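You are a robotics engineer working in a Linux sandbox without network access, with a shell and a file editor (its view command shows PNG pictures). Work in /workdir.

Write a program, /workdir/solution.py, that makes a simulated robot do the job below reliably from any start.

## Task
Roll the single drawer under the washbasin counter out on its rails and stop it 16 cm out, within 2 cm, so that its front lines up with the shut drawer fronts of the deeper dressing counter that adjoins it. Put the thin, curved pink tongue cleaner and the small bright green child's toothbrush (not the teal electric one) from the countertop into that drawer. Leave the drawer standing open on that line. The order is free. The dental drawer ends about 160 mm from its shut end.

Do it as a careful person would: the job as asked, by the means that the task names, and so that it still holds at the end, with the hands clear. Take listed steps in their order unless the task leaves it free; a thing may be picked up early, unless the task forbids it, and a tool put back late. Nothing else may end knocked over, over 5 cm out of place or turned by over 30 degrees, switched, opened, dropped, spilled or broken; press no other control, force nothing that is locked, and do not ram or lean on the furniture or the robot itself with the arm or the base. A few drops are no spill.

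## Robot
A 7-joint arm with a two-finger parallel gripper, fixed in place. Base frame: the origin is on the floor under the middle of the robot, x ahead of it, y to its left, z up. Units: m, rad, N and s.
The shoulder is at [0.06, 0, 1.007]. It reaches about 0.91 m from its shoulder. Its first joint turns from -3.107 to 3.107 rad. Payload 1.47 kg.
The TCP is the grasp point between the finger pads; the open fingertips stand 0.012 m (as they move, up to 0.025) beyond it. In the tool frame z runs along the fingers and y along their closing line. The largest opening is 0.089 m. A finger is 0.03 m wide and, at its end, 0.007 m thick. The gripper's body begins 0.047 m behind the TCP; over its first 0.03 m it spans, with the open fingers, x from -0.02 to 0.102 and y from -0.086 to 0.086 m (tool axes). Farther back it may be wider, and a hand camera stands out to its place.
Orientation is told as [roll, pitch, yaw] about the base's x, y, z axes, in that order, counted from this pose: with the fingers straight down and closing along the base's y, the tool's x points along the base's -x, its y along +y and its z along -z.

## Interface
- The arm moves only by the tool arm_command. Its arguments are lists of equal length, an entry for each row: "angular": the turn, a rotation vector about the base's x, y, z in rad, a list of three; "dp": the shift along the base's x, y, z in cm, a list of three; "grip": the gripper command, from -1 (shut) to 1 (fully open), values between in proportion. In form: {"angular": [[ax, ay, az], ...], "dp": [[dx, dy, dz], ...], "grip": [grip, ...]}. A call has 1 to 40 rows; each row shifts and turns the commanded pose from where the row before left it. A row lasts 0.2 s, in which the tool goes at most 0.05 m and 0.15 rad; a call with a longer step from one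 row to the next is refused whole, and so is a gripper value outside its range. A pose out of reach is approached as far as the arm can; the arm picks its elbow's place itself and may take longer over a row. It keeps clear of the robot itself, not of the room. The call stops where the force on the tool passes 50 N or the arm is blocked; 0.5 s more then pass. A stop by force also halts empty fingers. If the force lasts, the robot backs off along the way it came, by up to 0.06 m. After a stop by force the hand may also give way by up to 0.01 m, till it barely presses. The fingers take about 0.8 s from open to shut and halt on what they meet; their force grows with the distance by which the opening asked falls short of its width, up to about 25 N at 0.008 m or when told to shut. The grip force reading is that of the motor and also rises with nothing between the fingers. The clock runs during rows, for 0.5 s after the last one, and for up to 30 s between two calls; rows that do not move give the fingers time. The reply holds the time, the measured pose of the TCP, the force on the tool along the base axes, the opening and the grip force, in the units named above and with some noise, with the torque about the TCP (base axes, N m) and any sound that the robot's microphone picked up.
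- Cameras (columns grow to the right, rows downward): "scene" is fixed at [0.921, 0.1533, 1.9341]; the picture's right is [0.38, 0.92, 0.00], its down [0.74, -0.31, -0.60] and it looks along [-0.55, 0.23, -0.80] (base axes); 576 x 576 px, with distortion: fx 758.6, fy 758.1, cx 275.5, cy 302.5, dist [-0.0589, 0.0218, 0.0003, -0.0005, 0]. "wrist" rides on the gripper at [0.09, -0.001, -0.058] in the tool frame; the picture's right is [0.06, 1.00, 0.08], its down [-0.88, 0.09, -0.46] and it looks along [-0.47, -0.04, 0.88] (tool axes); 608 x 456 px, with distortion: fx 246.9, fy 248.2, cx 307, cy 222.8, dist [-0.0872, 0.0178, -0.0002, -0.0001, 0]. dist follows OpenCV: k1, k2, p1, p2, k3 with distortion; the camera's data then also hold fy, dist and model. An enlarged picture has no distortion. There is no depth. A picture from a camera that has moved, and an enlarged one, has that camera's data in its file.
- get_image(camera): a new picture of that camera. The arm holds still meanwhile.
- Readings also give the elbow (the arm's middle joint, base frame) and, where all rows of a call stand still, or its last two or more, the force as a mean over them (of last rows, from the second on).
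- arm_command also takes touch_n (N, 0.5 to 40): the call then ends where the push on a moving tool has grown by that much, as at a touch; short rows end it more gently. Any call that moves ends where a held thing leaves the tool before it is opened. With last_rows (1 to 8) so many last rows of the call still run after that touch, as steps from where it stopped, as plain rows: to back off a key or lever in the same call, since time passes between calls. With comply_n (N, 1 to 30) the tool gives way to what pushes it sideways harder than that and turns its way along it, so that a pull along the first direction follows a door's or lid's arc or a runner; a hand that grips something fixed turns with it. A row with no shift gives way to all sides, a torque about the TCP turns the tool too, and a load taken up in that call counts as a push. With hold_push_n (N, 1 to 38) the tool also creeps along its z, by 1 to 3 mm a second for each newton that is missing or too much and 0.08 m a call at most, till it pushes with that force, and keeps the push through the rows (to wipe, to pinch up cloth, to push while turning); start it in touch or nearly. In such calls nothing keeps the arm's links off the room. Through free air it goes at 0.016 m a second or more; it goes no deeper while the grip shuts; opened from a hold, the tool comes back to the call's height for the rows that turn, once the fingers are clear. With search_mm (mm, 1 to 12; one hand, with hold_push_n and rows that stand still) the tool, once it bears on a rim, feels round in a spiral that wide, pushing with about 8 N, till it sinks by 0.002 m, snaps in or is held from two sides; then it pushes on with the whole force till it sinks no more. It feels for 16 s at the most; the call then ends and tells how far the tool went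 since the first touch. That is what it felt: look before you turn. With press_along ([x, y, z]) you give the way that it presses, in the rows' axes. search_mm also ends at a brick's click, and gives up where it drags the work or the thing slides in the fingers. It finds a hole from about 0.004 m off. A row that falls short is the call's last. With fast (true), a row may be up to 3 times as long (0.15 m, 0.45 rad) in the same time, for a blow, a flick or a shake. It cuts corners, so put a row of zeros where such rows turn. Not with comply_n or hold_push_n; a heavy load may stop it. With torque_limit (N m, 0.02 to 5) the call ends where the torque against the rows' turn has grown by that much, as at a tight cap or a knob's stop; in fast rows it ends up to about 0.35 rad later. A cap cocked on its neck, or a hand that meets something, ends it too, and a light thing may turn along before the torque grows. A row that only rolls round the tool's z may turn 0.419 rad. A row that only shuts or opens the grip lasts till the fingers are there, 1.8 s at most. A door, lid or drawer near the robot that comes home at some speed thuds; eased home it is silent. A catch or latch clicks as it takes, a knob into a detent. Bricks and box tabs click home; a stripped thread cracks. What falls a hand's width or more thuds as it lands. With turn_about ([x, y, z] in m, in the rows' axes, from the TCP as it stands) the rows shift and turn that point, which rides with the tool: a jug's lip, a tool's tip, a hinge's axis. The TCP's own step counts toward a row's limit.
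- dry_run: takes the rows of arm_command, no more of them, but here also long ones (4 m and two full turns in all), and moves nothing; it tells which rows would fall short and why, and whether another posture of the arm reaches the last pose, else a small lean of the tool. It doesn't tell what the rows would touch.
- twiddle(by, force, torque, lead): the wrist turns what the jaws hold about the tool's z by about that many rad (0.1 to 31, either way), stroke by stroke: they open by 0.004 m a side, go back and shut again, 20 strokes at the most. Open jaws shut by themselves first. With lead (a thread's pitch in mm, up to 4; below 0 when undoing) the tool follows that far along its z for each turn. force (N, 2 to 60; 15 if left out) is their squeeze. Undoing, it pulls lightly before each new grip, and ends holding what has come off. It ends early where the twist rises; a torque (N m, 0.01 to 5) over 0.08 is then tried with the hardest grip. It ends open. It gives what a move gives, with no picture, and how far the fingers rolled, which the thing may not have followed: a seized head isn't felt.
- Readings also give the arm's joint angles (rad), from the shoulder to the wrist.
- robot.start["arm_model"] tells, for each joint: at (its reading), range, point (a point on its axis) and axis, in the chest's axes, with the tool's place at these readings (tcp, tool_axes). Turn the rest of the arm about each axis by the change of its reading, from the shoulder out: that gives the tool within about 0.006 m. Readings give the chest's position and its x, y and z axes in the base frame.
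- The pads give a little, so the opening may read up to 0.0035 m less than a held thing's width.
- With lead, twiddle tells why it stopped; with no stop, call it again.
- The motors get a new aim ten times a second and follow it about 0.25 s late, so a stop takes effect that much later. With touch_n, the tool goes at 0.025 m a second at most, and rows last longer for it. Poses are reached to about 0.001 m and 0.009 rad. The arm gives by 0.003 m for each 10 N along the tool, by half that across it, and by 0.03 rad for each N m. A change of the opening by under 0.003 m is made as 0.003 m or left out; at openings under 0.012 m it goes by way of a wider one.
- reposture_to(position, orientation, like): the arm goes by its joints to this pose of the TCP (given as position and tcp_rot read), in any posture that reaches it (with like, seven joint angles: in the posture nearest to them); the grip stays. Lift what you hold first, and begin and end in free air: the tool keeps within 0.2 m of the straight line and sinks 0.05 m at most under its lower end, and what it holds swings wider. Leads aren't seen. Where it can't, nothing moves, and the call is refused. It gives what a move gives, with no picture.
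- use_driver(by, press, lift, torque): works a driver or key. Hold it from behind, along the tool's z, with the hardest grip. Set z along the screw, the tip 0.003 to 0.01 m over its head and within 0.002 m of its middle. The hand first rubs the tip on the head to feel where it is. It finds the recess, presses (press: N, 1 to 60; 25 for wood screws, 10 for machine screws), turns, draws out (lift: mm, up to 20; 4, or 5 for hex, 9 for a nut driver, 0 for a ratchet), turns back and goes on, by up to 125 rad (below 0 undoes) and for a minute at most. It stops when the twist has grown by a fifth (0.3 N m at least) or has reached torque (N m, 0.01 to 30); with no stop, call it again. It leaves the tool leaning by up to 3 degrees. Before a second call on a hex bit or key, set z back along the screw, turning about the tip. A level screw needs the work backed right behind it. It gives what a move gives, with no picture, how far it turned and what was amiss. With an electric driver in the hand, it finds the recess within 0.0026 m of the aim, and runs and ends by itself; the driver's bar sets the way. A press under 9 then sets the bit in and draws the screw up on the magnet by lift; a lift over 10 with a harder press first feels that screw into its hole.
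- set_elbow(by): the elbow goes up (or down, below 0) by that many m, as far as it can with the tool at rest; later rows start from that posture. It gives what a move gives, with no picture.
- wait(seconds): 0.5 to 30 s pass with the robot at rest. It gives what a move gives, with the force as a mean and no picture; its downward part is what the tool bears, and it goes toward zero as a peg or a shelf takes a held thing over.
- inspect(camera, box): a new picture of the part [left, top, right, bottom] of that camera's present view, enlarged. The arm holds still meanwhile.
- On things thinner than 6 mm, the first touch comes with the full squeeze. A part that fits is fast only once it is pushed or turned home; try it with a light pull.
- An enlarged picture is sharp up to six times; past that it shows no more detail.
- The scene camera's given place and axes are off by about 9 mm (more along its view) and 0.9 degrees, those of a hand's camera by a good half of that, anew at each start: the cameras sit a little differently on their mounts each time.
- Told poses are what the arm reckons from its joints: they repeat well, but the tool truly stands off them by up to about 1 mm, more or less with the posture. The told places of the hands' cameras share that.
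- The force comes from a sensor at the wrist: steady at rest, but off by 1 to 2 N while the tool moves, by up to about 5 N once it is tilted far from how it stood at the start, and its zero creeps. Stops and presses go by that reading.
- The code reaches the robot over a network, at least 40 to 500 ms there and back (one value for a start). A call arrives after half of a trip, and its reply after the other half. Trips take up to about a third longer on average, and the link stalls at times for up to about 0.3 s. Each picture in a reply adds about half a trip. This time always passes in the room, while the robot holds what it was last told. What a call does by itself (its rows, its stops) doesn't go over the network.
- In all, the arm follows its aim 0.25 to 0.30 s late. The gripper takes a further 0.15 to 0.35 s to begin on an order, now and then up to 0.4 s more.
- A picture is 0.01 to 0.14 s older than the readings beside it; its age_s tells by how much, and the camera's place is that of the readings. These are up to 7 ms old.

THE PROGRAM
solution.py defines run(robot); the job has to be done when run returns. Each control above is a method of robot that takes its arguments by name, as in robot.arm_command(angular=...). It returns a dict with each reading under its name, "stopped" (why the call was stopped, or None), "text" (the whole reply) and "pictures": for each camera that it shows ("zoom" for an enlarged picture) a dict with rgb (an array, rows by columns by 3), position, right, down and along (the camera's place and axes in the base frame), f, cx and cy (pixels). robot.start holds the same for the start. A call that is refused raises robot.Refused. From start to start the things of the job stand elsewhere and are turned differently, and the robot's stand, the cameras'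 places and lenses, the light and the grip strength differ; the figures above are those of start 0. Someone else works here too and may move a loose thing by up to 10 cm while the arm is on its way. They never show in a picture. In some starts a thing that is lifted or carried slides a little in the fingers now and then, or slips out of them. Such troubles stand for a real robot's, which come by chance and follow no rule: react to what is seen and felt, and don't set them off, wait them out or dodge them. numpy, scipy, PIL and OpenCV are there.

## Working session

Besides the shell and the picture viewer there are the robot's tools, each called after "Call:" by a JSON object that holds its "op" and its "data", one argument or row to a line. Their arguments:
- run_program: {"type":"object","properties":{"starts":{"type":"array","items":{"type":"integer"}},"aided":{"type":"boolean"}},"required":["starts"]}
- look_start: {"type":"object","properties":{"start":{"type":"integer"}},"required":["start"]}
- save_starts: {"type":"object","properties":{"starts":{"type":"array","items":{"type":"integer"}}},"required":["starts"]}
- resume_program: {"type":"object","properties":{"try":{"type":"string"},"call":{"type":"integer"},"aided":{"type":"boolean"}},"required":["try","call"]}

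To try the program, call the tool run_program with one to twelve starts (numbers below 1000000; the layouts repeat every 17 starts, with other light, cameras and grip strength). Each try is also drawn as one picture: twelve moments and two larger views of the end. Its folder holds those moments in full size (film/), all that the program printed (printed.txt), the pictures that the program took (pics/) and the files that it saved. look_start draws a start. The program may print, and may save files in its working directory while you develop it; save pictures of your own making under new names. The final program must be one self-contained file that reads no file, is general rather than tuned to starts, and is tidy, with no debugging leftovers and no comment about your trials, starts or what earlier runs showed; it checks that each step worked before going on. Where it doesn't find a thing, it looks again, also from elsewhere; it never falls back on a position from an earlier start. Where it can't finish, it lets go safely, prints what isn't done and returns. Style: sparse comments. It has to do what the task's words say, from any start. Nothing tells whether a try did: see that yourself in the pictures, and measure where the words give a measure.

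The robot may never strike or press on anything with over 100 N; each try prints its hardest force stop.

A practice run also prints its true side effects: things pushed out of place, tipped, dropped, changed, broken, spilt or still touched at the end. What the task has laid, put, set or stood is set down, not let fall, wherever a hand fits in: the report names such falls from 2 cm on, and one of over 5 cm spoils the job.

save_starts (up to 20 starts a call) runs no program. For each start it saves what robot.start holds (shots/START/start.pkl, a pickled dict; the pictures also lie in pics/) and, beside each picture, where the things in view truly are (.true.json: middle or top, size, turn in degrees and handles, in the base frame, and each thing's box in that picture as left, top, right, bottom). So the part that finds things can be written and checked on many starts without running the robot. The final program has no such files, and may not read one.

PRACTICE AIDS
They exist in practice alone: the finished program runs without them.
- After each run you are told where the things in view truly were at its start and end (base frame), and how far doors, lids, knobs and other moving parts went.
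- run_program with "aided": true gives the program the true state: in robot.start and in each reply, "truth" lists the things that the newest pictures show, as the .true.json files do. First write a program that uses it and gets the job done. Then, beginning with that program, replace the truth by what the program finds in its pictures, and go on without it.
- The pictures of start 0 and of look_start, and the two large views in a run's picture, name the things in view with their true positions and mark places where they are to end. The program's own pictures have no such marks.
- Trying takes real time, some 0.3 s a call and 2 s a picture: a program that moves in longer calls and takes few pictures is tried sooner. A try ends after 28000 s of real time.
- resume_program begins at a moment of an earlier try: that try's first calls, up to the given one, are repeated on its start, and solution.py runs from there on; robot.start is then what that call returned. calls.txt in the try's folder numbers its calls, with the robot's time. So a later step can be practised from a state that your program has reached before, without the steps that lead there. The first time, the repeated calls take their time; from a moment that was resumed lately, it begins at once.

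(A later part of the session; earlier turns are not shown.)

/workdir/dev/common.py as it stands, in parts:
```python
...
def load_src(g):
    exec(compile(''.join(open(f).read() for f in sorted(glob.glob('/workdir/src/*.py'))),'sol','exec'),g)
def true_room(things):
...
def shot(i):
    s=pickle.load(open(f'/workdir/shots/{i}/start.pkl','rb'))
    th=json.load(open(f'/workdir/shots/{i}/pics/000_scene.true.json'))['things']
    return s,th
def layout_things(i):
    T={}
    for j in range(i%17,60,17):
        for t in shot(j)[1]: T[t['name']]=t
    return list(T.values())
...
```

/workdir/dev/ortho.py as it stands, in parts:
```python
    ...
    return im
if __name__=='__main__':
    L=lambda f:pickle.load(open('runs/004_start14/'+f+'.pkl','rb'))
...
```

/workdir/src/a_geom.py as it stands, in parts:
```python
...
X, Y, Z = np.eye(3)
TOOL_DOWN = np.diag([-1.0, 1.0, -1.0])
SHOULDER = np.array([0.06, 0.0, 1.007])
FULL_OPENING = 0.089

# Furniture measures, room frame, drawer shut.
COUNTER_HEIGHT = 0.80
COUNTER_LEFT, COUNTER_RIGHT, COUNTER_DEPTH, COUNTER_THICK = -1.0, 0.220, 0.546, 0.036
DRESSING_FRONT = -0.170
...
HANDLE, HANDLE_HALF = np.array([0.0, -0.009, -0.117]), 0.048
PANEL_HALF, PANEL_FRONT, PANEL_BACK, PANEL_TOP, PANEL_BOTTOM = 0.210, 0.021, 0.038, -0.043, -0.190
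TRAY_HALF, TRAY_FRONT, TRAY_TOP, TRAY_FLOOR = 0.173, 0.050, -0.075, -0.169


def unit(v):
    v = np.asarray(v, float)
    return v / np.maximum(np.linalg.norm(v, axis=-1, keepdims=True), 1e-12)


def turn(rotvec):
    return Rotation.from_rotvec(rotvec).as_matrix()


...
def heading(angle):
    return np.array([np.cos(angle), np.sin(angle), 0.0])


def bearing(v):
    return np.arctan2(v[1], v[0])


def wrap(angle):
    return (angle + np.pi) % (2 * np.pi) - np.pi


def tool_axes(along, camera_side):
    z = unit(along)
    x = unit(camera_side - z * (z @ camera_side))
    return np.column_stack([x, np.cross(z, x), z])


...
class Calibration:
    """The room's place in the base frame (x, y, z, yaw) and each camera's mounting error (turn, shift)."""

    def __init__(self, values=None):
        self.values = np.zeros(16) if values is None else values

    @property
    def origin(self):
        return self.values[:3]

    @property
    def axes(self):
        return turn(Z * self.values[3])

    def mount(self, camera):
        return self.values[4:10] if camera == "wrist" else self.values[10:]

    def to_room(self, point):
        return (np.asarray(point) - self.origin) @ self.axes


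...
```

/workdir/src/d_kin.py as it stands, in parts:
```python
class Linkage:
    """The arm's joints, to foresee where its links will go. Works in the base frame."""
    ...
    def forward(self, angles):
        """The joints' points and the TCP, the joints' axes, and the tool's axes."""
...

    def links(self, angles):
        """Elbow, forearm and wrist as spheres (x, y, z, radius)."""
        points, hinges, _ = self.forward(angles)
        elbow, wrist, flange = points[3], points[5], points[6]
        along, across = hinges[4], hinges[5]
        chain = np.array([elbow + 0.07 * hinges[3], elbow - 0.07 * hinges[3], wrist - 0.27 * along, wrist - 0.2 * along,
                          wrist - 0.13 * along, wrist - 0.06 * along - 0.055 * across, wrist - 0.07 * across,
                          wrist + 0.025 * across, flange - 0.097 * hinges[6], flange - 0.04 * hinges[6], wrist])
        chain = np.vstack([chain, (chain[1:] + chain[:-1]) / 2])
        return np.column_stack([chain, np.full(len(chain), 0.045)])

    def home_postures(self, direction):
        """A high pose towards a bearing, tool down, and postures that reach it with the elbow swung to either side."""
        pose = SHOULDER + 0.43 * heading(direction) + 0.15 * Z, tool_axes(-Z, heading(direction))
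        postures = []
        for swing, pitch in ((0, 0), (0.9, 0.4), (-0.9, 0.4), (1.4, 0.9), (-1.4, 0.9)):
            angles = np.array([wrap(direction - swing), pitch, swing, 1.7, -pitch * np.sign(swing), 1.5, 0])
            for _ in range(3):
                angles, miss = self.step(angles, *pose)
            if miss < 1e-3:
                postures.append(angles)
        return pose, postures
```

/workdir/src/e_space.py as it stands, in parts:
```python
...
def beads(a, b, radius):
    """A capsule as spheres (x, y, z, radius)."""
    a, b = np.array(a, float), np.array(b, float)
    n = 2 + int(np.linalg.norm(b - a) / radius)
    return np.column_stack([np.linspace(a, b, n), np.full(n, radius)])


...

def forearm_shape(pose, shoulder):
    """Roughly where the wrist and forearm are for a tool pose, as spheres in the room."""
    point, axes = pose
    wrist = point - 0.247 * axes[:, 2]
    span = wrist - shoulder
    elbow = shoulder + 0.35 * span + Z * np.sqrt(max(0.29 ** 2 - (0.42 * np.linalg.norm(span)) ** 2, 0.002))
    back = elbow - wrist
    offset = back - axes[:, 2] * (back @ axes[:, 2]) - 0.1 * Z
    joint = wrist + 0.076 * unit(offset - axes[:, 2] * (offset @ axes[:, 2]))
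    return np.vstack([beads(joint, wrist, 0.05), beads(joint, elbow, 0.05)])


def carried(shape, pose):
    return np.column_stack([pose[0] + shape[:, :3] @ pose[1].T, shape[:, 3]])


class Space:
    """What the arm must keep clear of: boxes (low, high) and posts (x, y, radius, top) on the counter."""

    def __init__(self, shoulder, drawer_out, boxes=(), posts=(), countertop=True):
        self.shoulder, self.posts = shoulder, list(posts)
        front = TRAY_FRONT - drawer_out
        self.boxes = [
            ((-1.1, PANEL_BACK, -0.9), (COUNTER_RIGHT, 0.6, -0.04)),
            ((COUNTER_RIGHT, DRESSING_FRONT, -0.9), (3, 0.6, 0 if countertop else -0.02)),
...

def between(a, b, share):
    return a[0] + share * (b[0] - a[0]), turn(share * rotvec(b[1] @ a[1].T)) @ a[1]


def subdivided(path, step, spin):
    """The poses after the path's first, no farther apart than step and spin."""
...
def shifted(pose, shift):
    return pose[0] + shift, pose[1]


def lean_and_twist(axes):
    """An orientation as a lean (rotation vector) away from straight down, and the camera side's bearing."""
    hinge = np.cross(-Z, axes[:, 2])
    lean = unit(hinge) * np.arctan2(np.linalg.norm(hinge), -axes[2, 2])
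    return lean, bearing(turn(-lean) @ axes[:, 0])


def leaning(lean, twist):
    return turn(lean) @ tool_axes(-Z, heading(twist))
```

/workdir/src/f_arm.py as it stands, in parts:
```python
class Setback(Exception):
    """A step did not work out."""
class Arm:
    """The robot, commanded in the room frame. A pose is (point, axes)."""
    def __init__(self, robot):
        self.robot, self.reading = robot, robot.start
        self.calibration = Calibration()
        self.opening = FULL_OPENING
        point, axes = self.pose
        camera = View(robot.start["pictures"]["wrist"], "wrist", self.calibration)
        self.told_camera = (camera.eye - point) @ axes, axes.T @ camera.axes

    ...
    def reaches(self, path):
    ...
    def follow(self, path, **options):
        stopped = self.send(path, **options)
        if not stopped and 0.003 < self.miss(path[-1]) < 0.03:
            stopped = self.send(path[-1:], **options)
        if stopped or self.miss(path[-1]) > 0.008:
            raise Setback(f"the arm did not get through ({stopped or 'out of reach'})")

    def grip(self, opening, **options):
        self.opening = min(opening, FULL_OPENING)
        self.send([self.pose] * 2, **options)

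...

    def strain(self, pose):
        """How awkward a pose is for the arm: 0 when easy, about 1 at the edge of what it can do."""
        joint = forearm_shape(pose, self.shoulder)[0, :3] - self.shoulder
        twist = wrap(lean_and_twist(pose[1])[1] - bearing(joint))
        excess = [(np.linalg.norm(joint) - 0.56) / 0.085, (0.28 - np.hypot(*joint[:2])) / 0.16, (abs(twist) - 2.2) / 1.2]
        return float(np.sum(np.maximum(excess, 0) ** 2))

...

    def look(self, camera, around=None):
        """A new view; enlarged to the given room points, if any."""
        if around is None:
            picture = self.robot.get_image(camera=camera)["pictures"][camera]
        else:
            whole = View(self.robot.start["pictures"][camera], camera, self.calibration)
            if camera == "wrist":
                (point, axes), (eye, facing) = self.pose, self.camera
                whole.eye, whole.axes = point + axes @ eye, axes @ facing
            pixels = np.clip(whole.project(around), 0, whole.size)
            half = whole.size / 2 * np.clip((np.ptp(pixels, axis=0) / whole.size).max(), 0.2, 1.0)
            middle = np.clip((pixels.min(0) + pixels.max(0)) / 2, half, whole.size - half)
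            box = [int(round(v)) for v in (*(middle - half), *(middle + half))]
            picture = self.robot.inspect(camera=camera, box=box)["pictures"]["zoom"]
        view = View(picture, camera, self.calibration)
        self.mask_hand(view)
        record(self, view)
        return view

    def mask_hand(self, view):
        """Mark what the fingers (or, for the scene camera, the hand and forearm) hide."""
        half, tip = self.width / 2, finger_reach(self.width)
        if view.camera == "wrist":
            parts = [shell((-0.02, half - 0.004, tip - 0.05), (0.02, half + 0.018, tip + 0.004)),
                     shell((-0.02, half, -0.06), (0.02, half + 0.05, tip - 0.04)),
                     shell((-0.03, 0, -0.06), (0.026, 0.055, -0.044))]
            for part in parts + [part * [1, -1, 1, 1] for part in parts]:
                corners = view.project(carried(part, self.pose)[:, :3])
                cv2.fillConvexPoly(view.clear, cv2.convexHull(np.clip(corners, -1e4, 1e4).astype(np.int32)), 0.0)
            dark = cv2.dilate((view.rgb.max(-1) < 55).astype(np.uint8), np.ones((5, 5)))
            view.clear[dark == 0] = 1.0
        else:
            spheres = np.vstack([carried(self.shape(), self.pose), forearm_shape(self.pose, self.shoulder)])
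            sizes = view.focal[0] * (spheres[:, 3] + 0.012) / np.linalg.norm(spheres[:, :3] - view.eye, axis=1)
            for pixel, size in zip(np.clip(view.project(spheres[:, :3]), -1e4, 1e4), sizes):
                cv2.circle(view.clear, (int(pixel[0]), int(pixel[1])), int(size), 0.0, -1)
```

View /workdir/my/a.png

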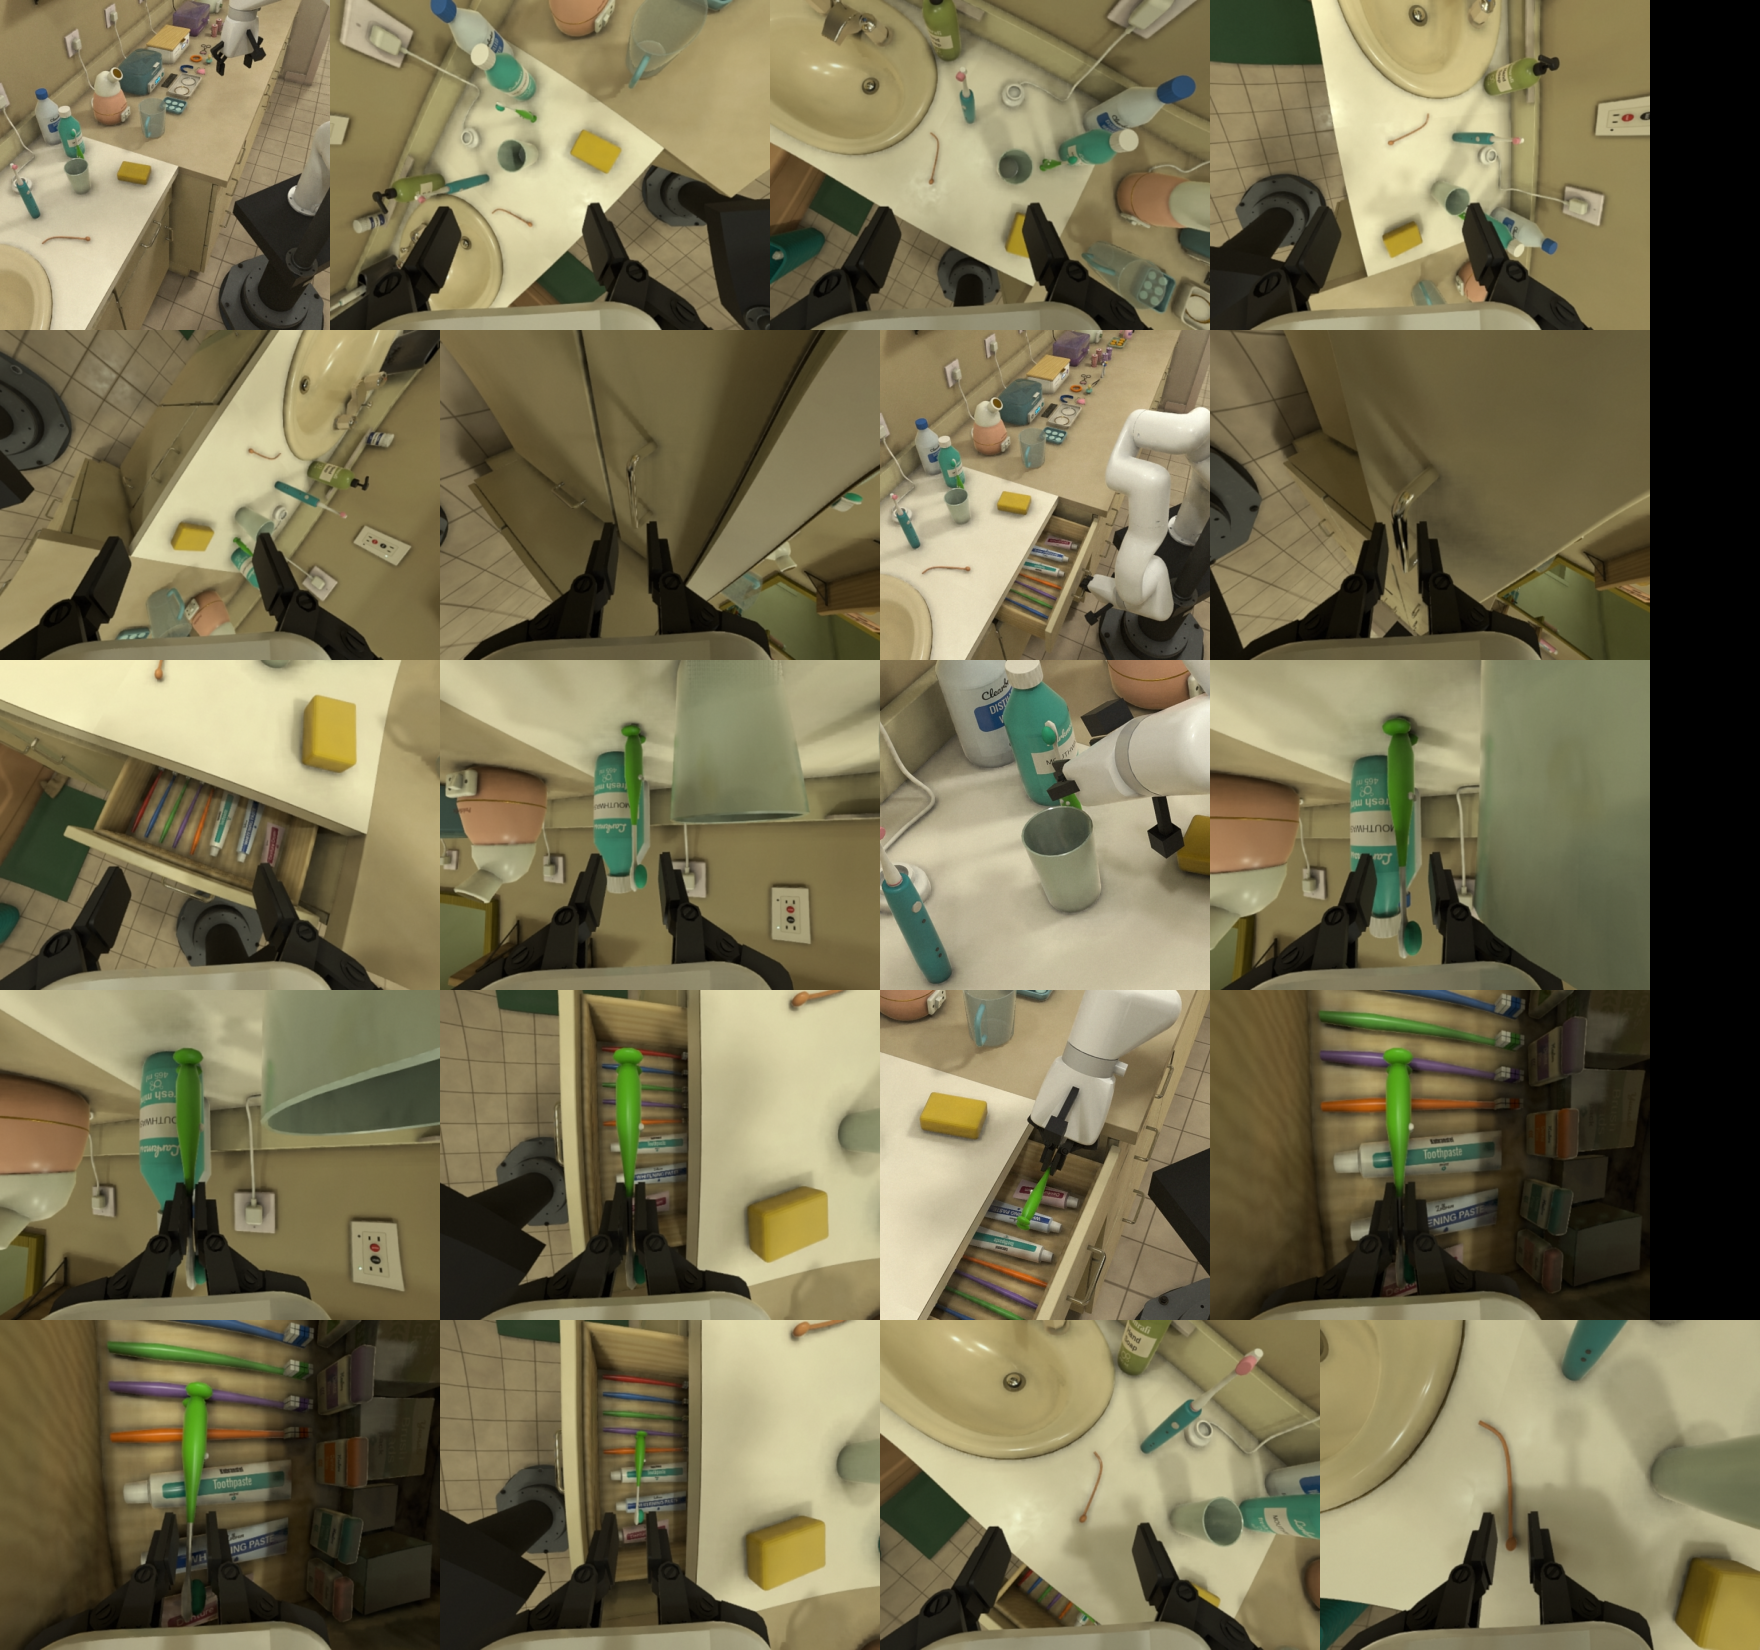

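View /workdir/start0/pics/000_scene.png

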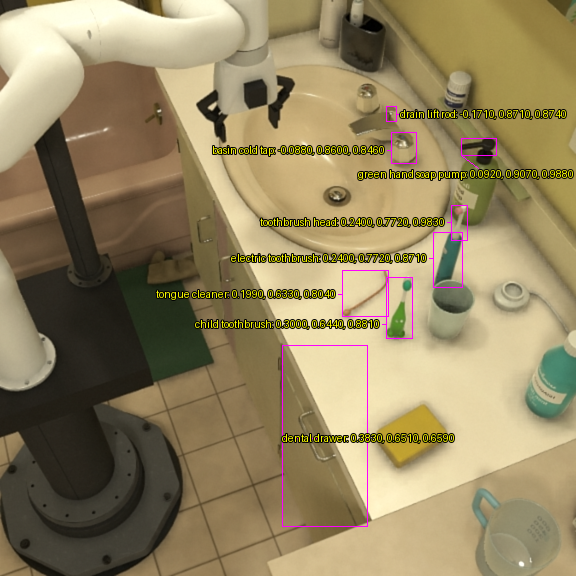

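```bash
cd /workdir && cat > dev/t.py <<'E'
from common import *
load_src(globals())
s,_=shot(0);print(np.array(s['arm_model']['range']).T); print(s.keys())
for i in range(17):
    s,_=shot(i);th=layout_things(i);c=Calibration();c.values[:4]=true_room(th);T={t['name']:t for t in th}
    P=c.to_room([[x,y,.74] for x,y in((-.115,-.135),(.165,-.135),(.165,.215),(-.115,.215))])
    pts=np.vstack([np.linspace(a,b,50) for a,b in zip(P,np.roll(P,1,0))])
    d=np.hypot(np.maximum(abs(pts[:,0])-.21,0),np.maximum(-.16-pts[:,1],0)).min();dh=np.hypot(np.maximum(abs(pts[:,0])-.05,0),np.maximum(-.19-pts[:,1],0)).min()
    f=lambda k:str(c.to_room(T[k]['centre'])[:2].round(2)) if k in T else '-'
    print(i,'sh',c.to_room(SHOULDER)[:2].round(2),'plat %.2f %.2f'%(d,dh),'tcp',c.to_room(s['position']).round(2),'br',f('child toothbrush'),'cl',f('tongue cleaner'),'cup',f('rinsing cup'),'sp',f('sponge'),'el',f('electric toothbrush'))
print(sorted({t['name'] for i in range(17) for t in layout_things(i)}))
E
python dev/t.py; tail -22 runs/010_start16/trace.txt | cut -c1-260
```

```text
[[-3.0543 -2.0246 -3.0543 -0.0524 -3.0543 -1.6581 -3.0543]
 [ 3.0543  2.0595  3.0543  3.1591  3.0543  3.1067  3.0543]]
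dict_keys(['stopped', 'text', 'time', 'position', 'tcp_rot', 'ft_force', 'ft_torque', 'grip_width', 'gripper_force', 'joint angles', 'elbow', 'chest position', 'chest axes', 'pictures', 'arm_model'])
0 sh [-0.31 -0.46] plat 0.08 0.17 tcp [-0.42  0.04  0.26] br [-0.08  0.19] cl [-0.18  0.18] cup [-0.06  0.28] sp [0.12 0.12] el [-0.15  0.32]
1 sh [-0.12 -0.44] plat 0.05 0.12 tcp [-0.08 -0.02  0.37] br [0.05 0.32] cl [-0.18  0.18] cup [-0.01  0.24] sp [0.12 0.12] el [-0.15  0.32]
2 sh [-0.35 -0.39] plat 0.15 0.23 tcp [-0.29  0.08  0.27] br [0.11 0.22] cl [-0.18  0.18] cup [-0.08  0.27] sp - el [-0.15  0.32]
3 sh [-0.26 -0.46] plat 0.08 0.13 tcp [-0.09 -0.07  0.31] br [0.11 0.28] cl [-0.17  0.17] cup [-0.05  0.23] sp [0.12 0.12] el [-0.15  0.32]
4 sh [-0.29 -0.5 ] plat 0.13 0.16 tcp [ 0.07 -0.27  0.31] br [-0.05  0.11] cl [-0.18  0.18] cup [-0.04  0.29] sp [0.11 0.12] el [-0.14  0.32]
5 sh [-0.06 -0.45] plat 0.15 0.13 tcp [-0.12  0.06  0.27] br [-0.03  0.35] cl [-0.18  0.18] cup [-0.06  0.26] sp [0.11 0.12] el [-0.15  0.32]
6 sh [-0.3  -0.47] plat 0.19 0.27 tcp [-0.07 -0.23  0.31] br [-0.05  0.04] cl [-0.18  0.18] cup [-0.07  0.29] sp - el [-0.15  0.32]
7 sh [-0.32 -0.44] plat 0.06 0.20 tcp [-0.02 -0.16  0.25] br [0.02 0.3 ] cl [-0.18  0.18] cup [-0.08  0.21] sp [0.12 0.12] el [-0.15  0.32]
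8 sh [-0.34 -0.49] plat 0.12 0.21 tcp [-0.02 -0.12  0.25] br [0.   0.11] cl [-0.18  0.18] cup [-0.08  0.24] sp [0.12 0.12] el -
9 sh [-0.3 -0.5] plat 0.12 0.17 tcp [-0.3   0.02  0.26] br [0.04 0.03] cl [-0.18  0.18] cup [-0.05  0.3 ] sp [0.11 0.12] el [-0.15  0.32]
10 sh [-0.32 -0.49] plat 0.12 0.19 tcp [-0.14 -0.08  0.3 ] br [0.12 0.04] cl [-0.18  0.18] cup - sp [0.11 0.12] el -
11 sh [-0.18 -0.48] plat 0.13 0.20 tcp [ 0.03 -0.22  0.31] br [0.16 0.19] cl [-0.18  0.18] cup [-0.09  0.25] sp [0.12 0.12] el [-0.15  0.32]
12 sh [-0.36 -0.42] plat 0.08 0.23 tcp [-0.1  -0.1   0.38] br [-0.1   0.33] cl [-0.18  0.18] cup - sp - el -
13 sh [-0.03 -0.51] plat 0.12 0.10 tcp [ 0.27 -0.27  0.29] br [0.19 0.14] cl [-0.18  0.18] cup - sp - el -
14 sh [-0.34 -0.41] plat 0.05 0.19 tcp [-0.3  -0.03  0.25] br [0.05 0.22] cl [-0.18  0.18] cup [-0.06  0.21] sp [0.12 0.12] el [-0.14  0.32]
15 sh [-0.33 -0.48] plat 0.11 0.21 tcp [ 0.03 -0.31  0.26] br [0.   0.17] cl [-0.18  0.18] cup [-0.07  0.26] sp [0.11 0.12] el [-0.14  0.32]
16 sh [ 0.28 -0.43] plat 0.05 0.12 tcp [ 0.37 -0.11  0.33] br [0.09 0.3 ] cl [-0.18  0.18] cup [0.   0.25] sp [0.12 0.12] el -
['basin cold tap', 'child toothbrush', 'cleaning tablet', 'dental drawer', 'drain lift rod', 'electric toothbrush', 'green hand soap pump', 'hand soap pump bottle', 'measuring jug', 'mouthwash bottle', 'mouthwash cap', 'rinsing cup', 'sponge', 'tablet dish', 'teal toothbrush button', 'tongue cleaner', 'toothbrush head']
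picture 24 wrist
move t=117.4 [-0.0658 -0.0499 -0.1088] off [-0.      0.0001  0.    ] q [ 0.28  1.14  0.94  2.13 -1.98  0.42  0.33] F [ 0.3  0.2 -0.1] 0.0179 None {'mean force': [0.23, -0.07, 0.03]}
picture 25 wrist
move t=120.6 [-0.0633 -0.0903  0.0531] off [ 0.001   0.0007 -0.0001] q [-0.05  0.74  1.4   2.43 -1.4   0.43  0.06] F [0.1 0.1 0.1] 0.0179 None 
picture 26 wrist
handle -0.2878949706441084 [array([36., 36.,  0.]), -1, 0.00605758193106673]
dry 8 every row is in reach
move t=123.9 [ 0.     -0.2257 -0.0605] off [ 0.     -0.0002  0.0007] q [ 0.66  0.52  1.15  2.69 -1.78  1.    1.06] F [-0.   0.3 -0.3] 0.0221 None 
picture 27 wrist
move t=127.9 [ 0.0006 -0.1906 -0.1106] off [ 0.0006 -0.0003 -0.0009] q [ 0.75  0.72  0.92  2.59 -2.    1.05  1.09] F [-0.   0.3  0.1] 0.0221 None 
move t=129.5 [ 0.0007 -0.1887 -0.1094] off [0.0001 0.0019 0.0012] q [ 0.75  0.72  0.92  2.59 -2.    1.06  1.08] F [1.2 3.3 2.3] 0.008 None {'mean force': [1.94, 0.83, 1.53]}
move t=130.5 [ 0.0006 -0.1764 -0.1095] off [ 0.0006 -0.0021  0.0002] q [ 0.73  0.71  0.9   2.57 -2.02  1.03  1.05] F [ 1.9 -2.   4. ] 0.008 None 
picture 28 scene
drawer 0.1619
move t=133.9 [ 0.0006 -0.1765 -0.1095] off [-0.0001 -0.0001  0.    ] q [ 0.73  0.71  0.9   2.57 -2.02  1.03  1.05] F [-0.   0.1  0.1] 0.0216 None {'mean force': [0.19, 0.12, 0.06]}
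picture 29 wrist
move t=135.0 [ 0.0009 -0.19   -0.0869] off [ 0.0009  0.0019 -0.0015] q [ 0.7   0.62  0.99  2.62 -1.94  1.    1.06] F [0.1 0.2 0. ] 0.0216 None 
move t=135.8 [-0.001  -0.1919 -0.0853] off [-0.001   0.0001  0.0001] q [ 0.71  0.62  1.    2.62 -1.92  1.02  1.05] F [ 0.2  0.6 -0.2] 0.0216 None 
move t=138.1 [-0.0012 -0.1918 -0.0851] off [-0.0002  0.0001  0.0002] q [ 0.7   0.62  1.    2.62 -1.91  1.01  1.05] F [ 0.1  0.3 -0.2] 0.0888 None {'mean force': [0.36, 0.13, -0.24]}
dry 1 every row is in reach
move t=140.7 [ 0.0417 -0.1521  0.0986] off [ 0.0001 -0.0012  0.0002] q [ 1.37 -0.38  0.03  2.73 -3.06  0.04  3.01] F [ 0.1  0.2 -0.1] 0.0888 None 
picture 30 wrist
```

```bash
cd /workdir && cp -r src my/src_old && python - <<'E'
import re
s=open('src/e_space.py').read()
a=s.index('def forearm_shape');b=s.index('def carried')
s=s[:a]+s[b:]
a=s.index('class Space:');b=s.index('def between')
s=s[:a]+'''def least_gap(beyond, radii):
    """The least signed distance of spheres whose centres lie so far beyond a solid's faces, one row for each axis."""
    return (np.sqrt((np.maximum(beyond, 0) ** 2).sum(0)) + np.minimum(beyond.max(0), 0) - radii).min()


class Space:
    """What the arm must keep clear of: the furniture, its own stand, further boxes, and posts (x, y, radius, top)."""

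    def __init__(self, calibration, drawer_out, boxes=(), posts=(), countertop=True):
        self.origin, self.axes = calibration.origin, calibration.axes
        self.posts = np.array([*posts, (*calibration.to_room(POLE)[:2], 0.03, 2.0)])
        front, surface = TRAY_FRONT - drawer_out, 0 if countertop else -0.03
        self.boxes = np.array([
            ((-1.1, 0, -COUNTER_THICK), (COUNTER_RIGHT, 0.6, surface)),
            ((-1.1, PANEL_BACK, -0.9), (COUNTER_RIGHT, 0.6, -0.04)),
            ((-1.1, HANDLE[1], -0.9), (-PANEL_HALF - 0.03, 0.6, -0.07)),
            ((COUNTER_RIGHT, DRESSING_FRONT, -0.9), (3, 0.6, surface)),
            ((COUNTER_RIGHT + 0.1, DRESSING_FRONT - 0.02, -0.9), (3, 0.6, -0.05)),
            *CLUTTER,
            ((-PANEL_HALF, PANEL_FRONT - drawer_out, PANEL_BOTTOM), (PANEL_HALF, PANEL_BACK - drawer_out, PANEL_TOP)),
            ((-TRAY_HALF, front - 0.02, TRAY_FLOOR), (TRAY_HALF, front, TRAY_TOP)),
            ((-TRAY_HALF - 0.014, front - 0.02, PANEL_BOTTOM), (-TRAY_HALF, 0.1, TRAY_TOP)),
            ((TRAY_HALF, front - 0.02, PANEL_BOTTOM), (TRAY_HALF + 0.014, 0.1, TRAY_TOP)),
            *boxes])

    def clearance(self, spheres, enough=0.04):
        centres, radii = spheres[:, :3].T.copy(), spheres[:, 3]
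        low, high = (centres - radii).min(1) - enough, (centres + radii).max(1) + enough
        based = self.axes @ centres + self.origin[:, None]
        gaps = [enough, least_gap(np.maximum(STAND[0, :, None] - based, based - STAND[1, :, None]), radii)]
        for box in self.boxes[np.all((self.boxes[:, 0] < high) & (self.boxes[:, 1] > low), 1)]:
            gaps.append(least_gap(np.maximum(box[0, :, None] - centres, centres - box[1, :, None]), radii))
        places, sizes = self.posts[:, :2], self.posts[:, 2:3]
        for x, y, radius, top in self.posts[np.all((places - sizes < high[:2]) & (places + sizes > low[:2]), 1)]:
            if top > low[2]:
                aside = np.hypot(centres[0] - x, centres[1] - y) - radius
                gaps.append(least_gap(np.array([aside, centres[2] - top]), radii))
        return min(gaps)

    def gap(self, shape, poses):
        """The least clearance of a tool-frame shape over the poses."""
        return self.clearance(np.vstack([carried(shape, pose) for pose in poses]))


'''+s[b:]
s+='''

def winding_path(start, goal, spin, stops=(), turning=()):
    """A path through the stops that turns by spin about the vertical, with the given shares done at the stops."""
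    (lean, twist), (end_lean, _) = lean_and_twist(start[1]), lean_and_twist(goal[1])
    points, shares, path = [start[0], *stops, goal[0]], [0, *turning, 1], []
    for i in range(len(points) - 1):
        n = 2 + int(abs(spin) * (shares[i + 1] - shares[i]))
        for point, share in zip(np.linspace(*points[i:i + 2], n)[1:], np.linspace(*shares[i:i + 2], n)[1:]):
            path.append((point, leaning(lean + share * (end_lean - lean), twist + share * spin)))
    return path


def clear_paths(start, goal, spin, space, shape, margin):
    """Paths on which the shape keeps its margin, the short and low ones first."""
    a, b = start[0], goal[0]
    across = np.cross(Z, unit((b - a) * [1, 1, 0]))
    options = [([], [])]
    for rise, aside in product((0.0, 0.03, 0.07, 0.12, 0.18, 0.26), (0.0, 0.06, -0.06, 0.13, -0.13)):
        level = max(a[2], b[2]) + rise
        over_a, over_b = np.r_[a[:2], level], np.r_[b[:2], level]
        if level < 0.42 or rise == 0:
            stops = [over_a, (over_a + over_b) / 2 + aside * across, over_b]
            options += [(stops, [0, share, 1]) for share in (0.5, 0.0, 1.0)]
    options.sort(key=lambda option: round(np.linalg.norm(np.diff([a, *option[0], b], axis=0), axis=1).sum(), 4))
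    first, last = space.gap(shape, [start]), space.gap(shape, [goal])
    for stops, turning in options:
        path = winding_path(start, goal, spin, stops, turning)
        poses = subdivided([start] + path, 0.02, 0.12)
        gone = np.arange(1, len(poses) + 1)
        needed = np.minimum(margin, np.minimum(first + 0.001 * gone, last + 0.001 * gone[::-1]) - 0.004)
        if all(space.gap(shape, [poses[i]]) >= needed[i] for i in np.argsort(gone % 4, kind="stable")):
            yield path
'''
open('src/e_space.py','w').write(s)

s=open('src/a_geom.py').read()
s=s.replace('''FULL_OPENING = 0.089
''','''STAND, POLE = np.array([(-0.115, -0.135, 0.0), (0.165, 0.215, 0.74)]), (-0.10, 0.16, 0.74)
FULL_OPENING = 0.089
''')
s=s.replace('''-0.075, -0.169
''','''-0.075, -0.169
# Zones to stay out of: the dressing counter's things, the bottles and taps at the back, the wall and its cabinet.
CLUTTER = [((0.25, 0.1, 0), (3, 0.6, 0.125)), ((0.28, 0.27, 0), (3, 0.6, 0.23)),
           ((-1.1, 0.435, 0), (3, 0.6, 0.22)), ((-1.1, 0.3, 0), (-0.42, 0.6, 0.09)),
           ((-1.1, 0.52, 0), (3, 0.9, 2)), ((-1.1, 0.4, 0.42), (3, 0.9, 2))]
''')
open('src/a_geom.py','w').write(s)

s=open('src/f_arm.py').read()
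a=s.index('    def strain(');b=s.index('    def look(')
s=s[:a]+'''    def links(self, angles):
        spheres = self.linkage.links(angles)
        return np.column_stack([self.calibration.to_room(spheres[:, :3]), spheres[:, 3]])

    def foresee(self, angles, poses, space):
        """The joint angles after the poses, and the links' clearance at each (-1 where the arm falls short)."""
        origin, to_base, gaps = self.calibration.origin, self.calibration.axes, []
        for point, axes in poses:
            angles, miss = self.linkage.step(angles, origin + to_base @ point, to_base @ axes)
            gaps.append(space.clearance(self.links(angles), 0.08) if space and miss < 0.002 else -1.0)
        return angles, np.array(gaps)

    def spins(self, start, goal, angles):
        """The turns about the vertical between two poses that may leave the last joint within its range."""
        swing = wrap(self.outward(goal[0] - 0.2 * goal[1][:, 2]) - self.outward(start[0] - 0.2 * start[1][:, 2]))
        end = wrap(angles[6] + swing - lean_and_twist(goal[1])[1] + lean_and_twist(start[1])[1])
        return [angles[6] + swing - angle for angle in (end, end - np.copysign(2 * np.pi, end)) if abs(angle) < 4.2]

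    def plans(self, start, angles, options, space, shape, margin, link_margin):
        """Pairs of a clear path and the option (a list of poses) that it leads to and that the arm can go through."""
        for option in options:
            work = option[:1] + subdivided(option, 0.03, 0.15)
            for spin in self.spins(start, option[0], angles):
                direct = subdivided([start] + winding_path(start, option[0], spin), 0.08, 0.3)
                if self.foresee(self.foresee(angles, direct, None)[0], work, space)[1].min() < link_margin - 0.01:
                    continue
                for path in islice(clear_paths(start, option[0], spin, space, shape, margin), 15):
                    poses = subdivided([start] + path, 0.04, 0.15) + work
                    present = space.clearance(self.links(angles), 0.08) - 0.003
                    needed = np.minimum(link_margin, present + 0.002 * np.arange(len(poses)))
                    if np.all(self.foresee(angles, poses, space)[1] >= needed):
                        yield path, option
                        break

    def travel(self, path, space, step=0.04, spin=0.13):
        """Follow a planned path; where the links come close to something, check their real place bit by bit."""
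        poses = subdivided([self.pose] + path, 0.9 * step, 0.9 * spin)
        while poses:
            gaps = self.foresee(self.angles, poses, space)[1]
            count = max(5, np.argmax(np.r_[gaps, 0] < 0.07))
            if gaps[:count].min() < min(0.004, space.clearance(self.links(self.angles)) - 0.003):
                raise Setback("the arm has no room on this way")
            self.follow(poses[:count], step=step, spin=spin)
            poses = poses[count:]

    def approach(self, options, space, shape, margin=0.03, insist=True, **pace):
        """Go to the first pose of the best option that can be done, by way of another posture if need be."""
        for link_margin in (0.04, 0.012):
            plans = self.plans(self.pose, self.angles, options, space, shape, margin, link_margin)
            for path, option in islice(plans, 20):
                if self.reaches(path + option[1:]):
                    trace("approach", [o is option for o in options].index(True), "of", len(options), link_margin, len(path))
                    self.travel(path, space, **pace)
                    return option
        if insist and self.reposture(options, space, shape, margin):
            return self.approach(options, space, shape, margin, False, **pace)
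        raise Setback("the arm finds no clear way")

    def reposture(self, options, space, shape, margin):
        """Take up a high posture from which one of the options can be planned."""
        (point, axes), postures = self.linkage.home_postures(bearing(self.calibration.origin - SHOULDER))
        home = self.calibration.to_room(point), self.calibration.axes.T @ axes
        self.repostures += 1
        for angles in np.roll(postures, 1 - self.repostures, 0):
            if next(self.plans(home, angles, options, space, shape, margin, 0.015), None):
                twist = lean_and_twist(self.pose[1])[1]
                aloft = [[(home[0] - drop * Z, axes)] for drop in (0, 0.05)
                         for axes in (home[1], leaning(0 * Z, twist), self.pose[1])]
                self.approach(aloft, space, shape, margin, False)
                trace("reposture", angles)
                try:
                    self.reading = self.robot.reposture_to(
                        position=point.tolist(), like=angles.tolist(),
                        orientation=Rotation.from_matrix(axes @ TOOL_DOWN).as_euler("xyz").tolist())
                    return not self.reading["stopped"]
                except self.robot.Refused:
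                    continue
        return False

'''+s[b:]
s=s.replace('''        self.calibration = Calibration()
        self.opening = FULL_OPENING
''','''        self.calibration, self.linkage = Calibration(), Linkage(robot.start)
        self.opening, self.repostures = FULL_OPENING, 0
''')
s=s.replace('''    @property
    def shoulder(self):''','''    @property
    def angles(self):
        return np.array(self.reading["joint angles"])

    @property
    def shoulder(self):''')
s=s.replace("forearm_shape(self.pose, self.shoulder)])","self.links(self.angles)])")
open('src/f_arm.py','w').write(s)

open('src/g_moves.py','w').write('''

def by_cost(options):
    return [option for _, option in sorted(options, key=lambda pair: pair[0])]


def viewpoints(arm, space, eye, target, side):
    """Poses that put the hand camera near eye, looking at target; side turns the hand from pointing outward."""
    eye, (place, facing) = np.array(eye, float), arm.camera
    outward, shape, options = arm.outward(eye), arm.shape(), []
    for pull, rise, roll in product((0, 0.04, -0.04, 0.08, 0.14), (0, 0.06), (0, 0.4, -0.4, 0.8, -0.8, 1.4, -1.4)):
        at = eye - pull * heading(outward) + rise * Z
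        look = tool_axes(target - at, heading(outward + side + roll))
        axes = np.column_stack([look[:, 1], -look[:, 0], look[:, 2]]) @ facing.T
        pose = at - axes @ place, axes
        if space.gap(shape, [pose]) > 0.025:
            options.append((8 * abs(pull) + 8 * rise + 0.4 * abs(roll), [pose]))
    return by_cost(options)


def handle_pose(out, tilt, slant, side):
    axes = turn(X * tilt) @ turn(Y * slant) @ tool_axes(-Z, side * X)
    return HANDLE - out * Y - (0.009 + 0.006 * abs(slant)) * axes[:, 2], axes


def handle_moves(shape, before, after, start, end):
    """Ways to roll the drawer from start to end: standoff, hold, off the catch, rolled, withdrawn."""
    latched = start < 0.05
    tilts = [(50, 50), (50, 43), (50, 36)] if latched else [(50, 50), (43, 43), (36, 36)]
    options = []
    for (first, last), slant, side in product(np.radians(tilts), np.radians([0, 15, -15, 30, -30, 42, -42]), (1, -1)):
        hold, rolled = handle_pose(start, first, slant, side), handle_pose(end, last, slant, side)
        standoff = shifted(hold, -(0.06 if latched else 0.035) * hold[1][:, 2])
        withdrawn = shifted(rolled, -0.03 * rolled[1][:, 2])
        gap = min(before.gap(shape, [standoff, hold]), after.gap(shape, [rolled, withdrawn]))
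        if gap > 0.002:
            cost = 0.3 * abs(slant) + 0.5 * (first - last) - 60 * gap
            options.append((cost, [standoff, hold, shifted(hold, -0.05 * latched * Y), rolled, withdrawn]))
    return by_cost(options)


def side_grasps(shape, space, thing):
    """Ways to take a standing thing, with the camera towards its foot: standoff, hold, lifted."""
    options = []
    for way, tilt in product(map(heading, np.radians(np.arange(0, 360, 12))), np.radians([38, 46, 55])):
        axes = tool_axes(way * np.sin(tilt) - Z * np.cos(tilt), -way)
        hold = thing.grip - 0.011 * axes[:, 2], axes
        standoff, lifted = shifted(hold, 0.03 * Z - 0.055 * way), shifted(hold, LIFT * Z)
        gap = space.gap(shape, [standoff, between(standoff, hold, 0.5), hold, lifted])
        if gap > 0.005:
            options.append((-80 * min(gap, 0.025) - tilt, [standoff, hold, lifted]))
    return by_cost(options)


def top_grasps(shape, space, thing):
    """Ways to take a lying thing, the fingertips on the countertop: standoff, hold, lifted."""
    along, options = unit(thing.axis * [1, 1, 0]), []
    for side, pitch, roll in product((1, -1), np.radians([0, 12, -12, 25, -25]), np.radians([0, 8, -8, 16, -16])):
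        axes = turn(along * roll) @ turn(np.cross(Z, along) * pitch) @ tool_axes(-Z, side * along)
        height = -carried(shape, (0 * Z, axes))[:, 2].min()
        for shift in (0, 0.012, -0.012):
            hold = thing.grip + shift * along + axes[:, 2] * (height - thing.grip[2]) / axes[2, 2], axes
            standoff = shifted(hold, 0.06 * Z)
            gap = space.gap(shape, [standoff, between(standoff, hold, 0.5), hold])
            if gap > 0.004:
                cost = abs(pitch) + 2 * abs(roll) + 40 * abs(shift) - 100 * min(gap, 0.015)
                options.append((cost, [standoff, hold, shifted(hold, LIFT * Z)]))
            if gap > 0.015:
                break
    return by_cost(options)


def berths(shape, load, axis, dip, space, slots):
    """Ways down into the drawer that lay a load (spheres and axis, tool frame) along its front, centred on a slot."""
    across = unit(Y - axis * axis[1])
    own = np.column_stack([axis, across, np.cross(axis, across)])
    own[:, 1:] *= np.sign(own[2, 2])
    whole, sideways, options = np.vstack([shape, load]), np.arange(-0.1, -0.03, 0.003), []
    for way, lean in product((1, -1), np.radians([0, 7, 14])):
        along = way * X * np.cos(dip) + Z * np.sin(dip)
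        down = unit(along * along[2] - Z)
        axes = turn(X * lean) @ np.column_stack([along, np.cross(down, along), down]) @ own.T
        spheres = carried(whole, (0 * Z, axes))
        ends, lowest = spheres[len(shape):, 0], (spheres[:, 2] - spheres[:, 3]).min()
        for rank, slot in enumerate(slots):
            bottom = np.array([slot - (ends.min() + ends.max()) / 2, 0, TRAY_FLOOR + 0.004 - lowest]), axes
            path, gap, y = [], 1.0, -0.06
            for height in np.arange(0, 0.2, 0.0245):
                trials = sideways[np.abs(sideways - y) < (0.01 if path else 0.03)]
                gaps = np.minimum([space.gap(whole, [shifted(bottom, (0, t, height))]) for t in trials], 0.016)
                best = np.argmax(gaps - 0.05 * np.abs(trials - y))
                y, gap = trials[best], min(gap, gaps[best])
                path.insert(0, shifted(bottom, (0, y, height)))
            if gap > 0.004:
                options.append((0.25 * rank + lean - 100 * gap, path))
    return by_cost(options)
''')
s=open('src/a_geom.py').read()
s=s.replace('''FULL_OPENING = 0.089
''','''FULL_OPENING = 0.089
FINAL_OUT, LOADING_OUT, LIFT = 0.160, 0.175, 0.025
''')
open('src/a_geom.py','w').write(s)
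E
cat > dev/mock.py <<'E'
from common import *
from types import SimpleNamespace as NS
load_src(globals())
VERB=os.environ.get('V')
log=[]
def trace(*a):
    if a[0] in('approach','reposture'): log.append(f"{a[1]}/{a[3]}"+('!' if a[4]<.03 else '') if a[0]=='approach' else 'REPO')
    if VERB: print(*a)
class Robot:
    class Refused(Exception): pass
    def __init__(s,start): s.start=start;s.L=Linkage(start);s.q=np.array(start['joint angles']);s.w=.089
    def rd(s,st=None):
        p,h,t=s.L.forward(s.q)
        return {'stopped':st,'time':0,'position':p[7],'tcp_rot':Rotation.from_matrix(t@TOOL_DOWN).as_euler('xyz'),'ft_force':[0,0,0],'grip_width':s.w,'joint angles':s.q}
    def arm_command(s,dp,angular,grip,**k):
        p,h,t=s.L.forward(s.q);p=p[7]
        for d,a,g in zip(dp,angular,grip):
            p=p+np.array(d)/100;t=turn(a)@t;s.q,m=s.L.step(s.q,p,t);s.w=max((g+1)/2*.089,.006)
        return s.rd()
    def dry_run(s,**k): return {'text':'every row is in reach'}
    def reposture_to(s,position,orientation,like): s.q=np.array(like);return s.rd()
def brush_shape(foot, axis):
    s = np.linspace(.008, .158, 16)
    return np.column_stack([foot + np.outer(s, axis), np.interp(s, [0, .012, .02, .045, .095, .13, .14], [.017, .017, .0125, .0125, .004, .004, .01])])
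def job(i,seed=None):
    s,_=shot(i);th=layout_things(i);T={t['name']:t for t in th}
    arm=Arm(Robot(s));c=arm.calibration;c.values[:4]=true_room(th)
    L=lambda k,d:c.to_room(T[k]['centre'])[:2] if k in T else np.array(d)
    posts=[(*L('rinsing cup',(-.05,.25)),.039,.105),(-.145,.317,.016,.15),(-.145,.317,.01,.225),(.136,.367,.038,.19),(.115,.12,.055,.033)]
    foot=np.r_[L('child toothbrush',0),0];cl=np.array([-.178,.165,.003]);al=heading(np.radians(108))
    if seed is not None:
        r=np.random.default_rng(seed*17+i)
        free=lambda p,m:all(np.hypot(*(p[:2]-q[:2]))>q[2]+m for q in np.array(posts)) and .02<p[1]<.37 and -.23<p[0]<.2
        while 1:
            f=foot+heading(r.uniform(0,7))*r.uniform(.03,.1);k=cl+heading(r.uniform(0,7))*r.uniform(.03,.1);a=heading(np.radians(108+r.uniform(-30,30)))
            if free(f,.035) and all(free(k+t*a,.025) and np.linalg.norm(k+t*a-f)>.04 for t in(-.05,0,.07)): foot,cl,al=f,k,a;break
    def step(name,f):
        log.append(name+':');return f()
    def view(space,*v): log.append('v');arm.approach(viewpoints(arm,space,*v),space,arm.shape())
    def slide(a,b,posts):
        s0,s1=Space(c,a,posts=posts),Space(c,b,posts=posts);arm.grip(.022)
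        o=step('H',lambda:arm.approach(handle_moves(arm.shape(),s0,s1,a,b),s0,arm.shape(),.02));arm.follow(o[1:])
    def lay(space,load,axis,dip,slots):
        o=step('L',lambda:arm.approach(berths(arm.shape(arm.width+.01),load,axis,dip,space,slots),space,np.vstack([arm.shape(),load]),.015))
        log.append('gap%.0f'%(1e3*space.gap(arm.shape(arm.width+.01),subdivided(o,.005,1))))
        arm.follow(o[1:]);b=carried(load,arm.pose);arm.follow(o[::-1]);return b[:,0].mean()
    space=Space(c,0,boxes=[((-.3,0.02,0),(.3,.6,.225))])
    if arm.pose[0][2]<.3: arm.follow([shifted(arm.pose,Z*(.3-arm.pose[0][2]))])
    plan=[((.12,.12,.42),(0,.2,0),-1.2),((-.06,.2,.43),(-.06,.22,0),0),((-.25,.12,.42),(-.08,.2,0),1.4)]
    if arm.angles[6]>0: plan.reverse()
    plan.append(((-.03,-.17,.32),(0,.1,0),plan[-1][2]/2))
    for v in plan: view(space,*v)
    allp=posts+[(*foot[:2],.014,.167)]
    slide(0,LOADING_OUT,allp)
    space,full=Space(c,LOADING_OUT,posts=posts),Space(c,LOADING_OUT,posts=allp)
    view(full,(0,-.08,.26),(0,0,-.1),0)
    arm.grip(.04)
    o=step('B',lambda:arm.approach(side_grasps(arm.shape(),space,NS(grip=foot+.11*Z)),full,arm.shape(),.025));arm.follow([o[1]]);arm.grip(.008);arm.follow([o[2]])
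    axis=Z@o[1][1]
    x=lay(space,brush_shape((foot-o[1][0])@o[1][1],axis),axis,np.radians(5),(.07,-.07,.035,-.035,0));log.append('x%.2f'%x)
    view(space,(-.15,.12,.3),(-.15,.18,0),0);arm.grip(.024)
    o=step('C',lambda:arm.approach(top_grasps(arm.shape(),Space(c,LOADING_OUT,posts=posts,countertop=False),NS(grip=cl,axis=al)),space,arm.shape(),.025));arm.follow([o[1]]);arm.grip(0);arm.follow([o[2]])
    axis=al@o[1][1];mid=(cl-o[1][0])@o[1][1]
    x=lay(space,beads(mid-.055*axis,mid+.075*axis,.006),axis,0,-np.sign(x)*np.array((.09,.06,.03)));log.append('x%.2f'%x)
    view(space,(0,-.08,.26),(0,0,-.1),0)
    slide(LOADING_OUT,FINAL_OUT,posts)
    view(Space(c,FINAL_OUT,posts=posts),(0,-.08,.26),(0,0,-.1),0)
if __name__=='__main__':
  for a in sys.argv[1:]:
    i,*seed=map(int,a.split(':'));log.clear();t=time.time()
    try: job(i,*seed);r='ok'
    except Setback as e: r='FAIL '+str(e)
    print(a,r,' '.join(log).replace(': ',':').replace('v ','v'),'%.0fs'%(time.time()-t),flush=True)
E
export OMP_NUM_THREADS=1; (python dev/mock.py 0 1 2 3 4 5 6 7 8 > /tmp/m1 2>&1 & python dev/mock.py 9 10 11 12 13 14 15 16 > /tmp/m2 2>&1; wait); cat /tmp/m1 /tmp/m2
```

```text
0 ok v5/70 v0/70 v0/70 v0/70 H:0/36 v0/70 B:2/66 L:0/22! gap7 x0.07 v0/70 C:0/48 L:1/15 gap7 x-0.09 v0/70 H:0/42 v0/70 1s
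1 ok v0/70 v0/70 v0/70 v0/69 H:2/24 v0/70 B:2/6 REPO 0/14 L:14/22 gap6 x-0.04 v1/70 C:0/52 L:1/12 gap7 x0.09 v12/70 H:15/29 v12/70 8s
2 ok v0/70 v5/70 v0/70 v0/70 H:0/36 v0/70 B:0/39 L:2/22 gap6 x0.07 v0/70 C:0/52 L:1/15 gap7 x-0.09 v0/70 H:0/42 v0/70 2s
3 ok v1/70 v0/70 v0/70 v0/70 H:0/33 v0/70 B:1/23 L:2/18! gap5 x-0.07 v0/70 C:0/48 L:1/13 gap7 x0.09 v0/70 H:0/38 v0/70 2s
4 ok v1/70 v0/70 v0/70 v0/70 H:0/36 v0/70 B:4/77 L:1/22! gap4 x0.07 v0/70 C:28/50 L:0/13! gap7 x-0.09 v0/70 H:0/42 v0/70 4s
5 ok v0/70 v0/70 v0/70 v0/70 H:6/24 v43/70 B:2/6 REPO 0/13 L:14/22 gap6 x-0.03 v0/70 C:0/48 L:1/15 gap7 x0.09 v0/70 H:16/28 v0/70 19s
6 ok v1/70 v0/70 v0/70 v0/70 H:0/36 v0/69 B:0/89 L:2/22 gap6 x0.07 v0/70 C:0/50 L:1/14 gap7 x-0.09 v0/70 H:0/42 v0/70 1s
7 ok v1/70 v0/70 v0/70 v0/70 H:0/36 v0/70 B:0/21 L:2/22 gap6 x0.07 v0/70 C:0/6 REPO 0/54 L:1/15 gap7 x-0.09 v0/70 H:0/42 v0/70 3s
8 ok v5/70 v0/70 v0/70 v0/70 H:0/36 v0/70 B:0/78 L:2/22 gap6 x0.07 v0/70 C:0/58 L:1/14 gap7 x-0.09 v0/70 H:0/42 v0/70 1s
9 ok v5/70 v0/70 v0/70 v0/70 H:0/36 v0/69 B:0/90 L:2/22 gap6 x0.07 v0/70 C:0/50 L:1/15 gap7 x-0.09 v4/70 H:6/42 v0/70 4s
10 ok v5/70 v0/70 v0/70 v0/70 H:0/36 v0/70 B:0/81 L:2/22 gap6 x0.07 v0/70 C:0/48 L:1/15 gap7 x-0.09 v0/70 H:0/42 v0/70 1s
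11 FAIL the arm finds no clear way v0/70 v0/70 v0/70 v0/70 H:0/36 v0/70 B:2/44 L:0/22! gap7 x0.07 v1/70 C:0/58 L:1/15 gap7 x-0.09 v5/70 H:1/42 v 31s
12 FAIL the arm finds no clear way v1/70 v0/70 v0/70 v0/70 H:0/36 v0/70 B: 0s
13 ok v0/70 v0/70 v2/70 v0/68 H:2/22 v47/70 B:0/46 L:1/22! gap4 x0.07 v0/70 C:2/6 REPO 0/48 L:1/12 gap7 x-0.09 v0/70 H:2/28 v0/70 18s
14 ok v1/70 v0/70 v0/70 v0/70 H:0/36 v12/70 B:1/6 REPO 0/43 L:2/22 gap6 x0.07 v0/70 C:0/56 L:1/15 gap7 x-0.09 v0/70 H:0/42 v0/70 3s
15 ok v5/70 v0/70 v0/70 v0/70 H:0/36 v0/70 B:0/69 L:2/22 gap6 x0.07 v0/70 C:0/56 L:1/15 gap7 x-0.09 v0/70 H:0/42 v0/70 1s
16 ok v0/70 v0/70 v13/70 v0/62 H:9/26 v0/68! B:0/24 L:4/22! gap4 x-0.07 v0/70 C:3/50 L:2/18 gap6 x0.09 v0/68 H:21/27! v0/68! 31s
```

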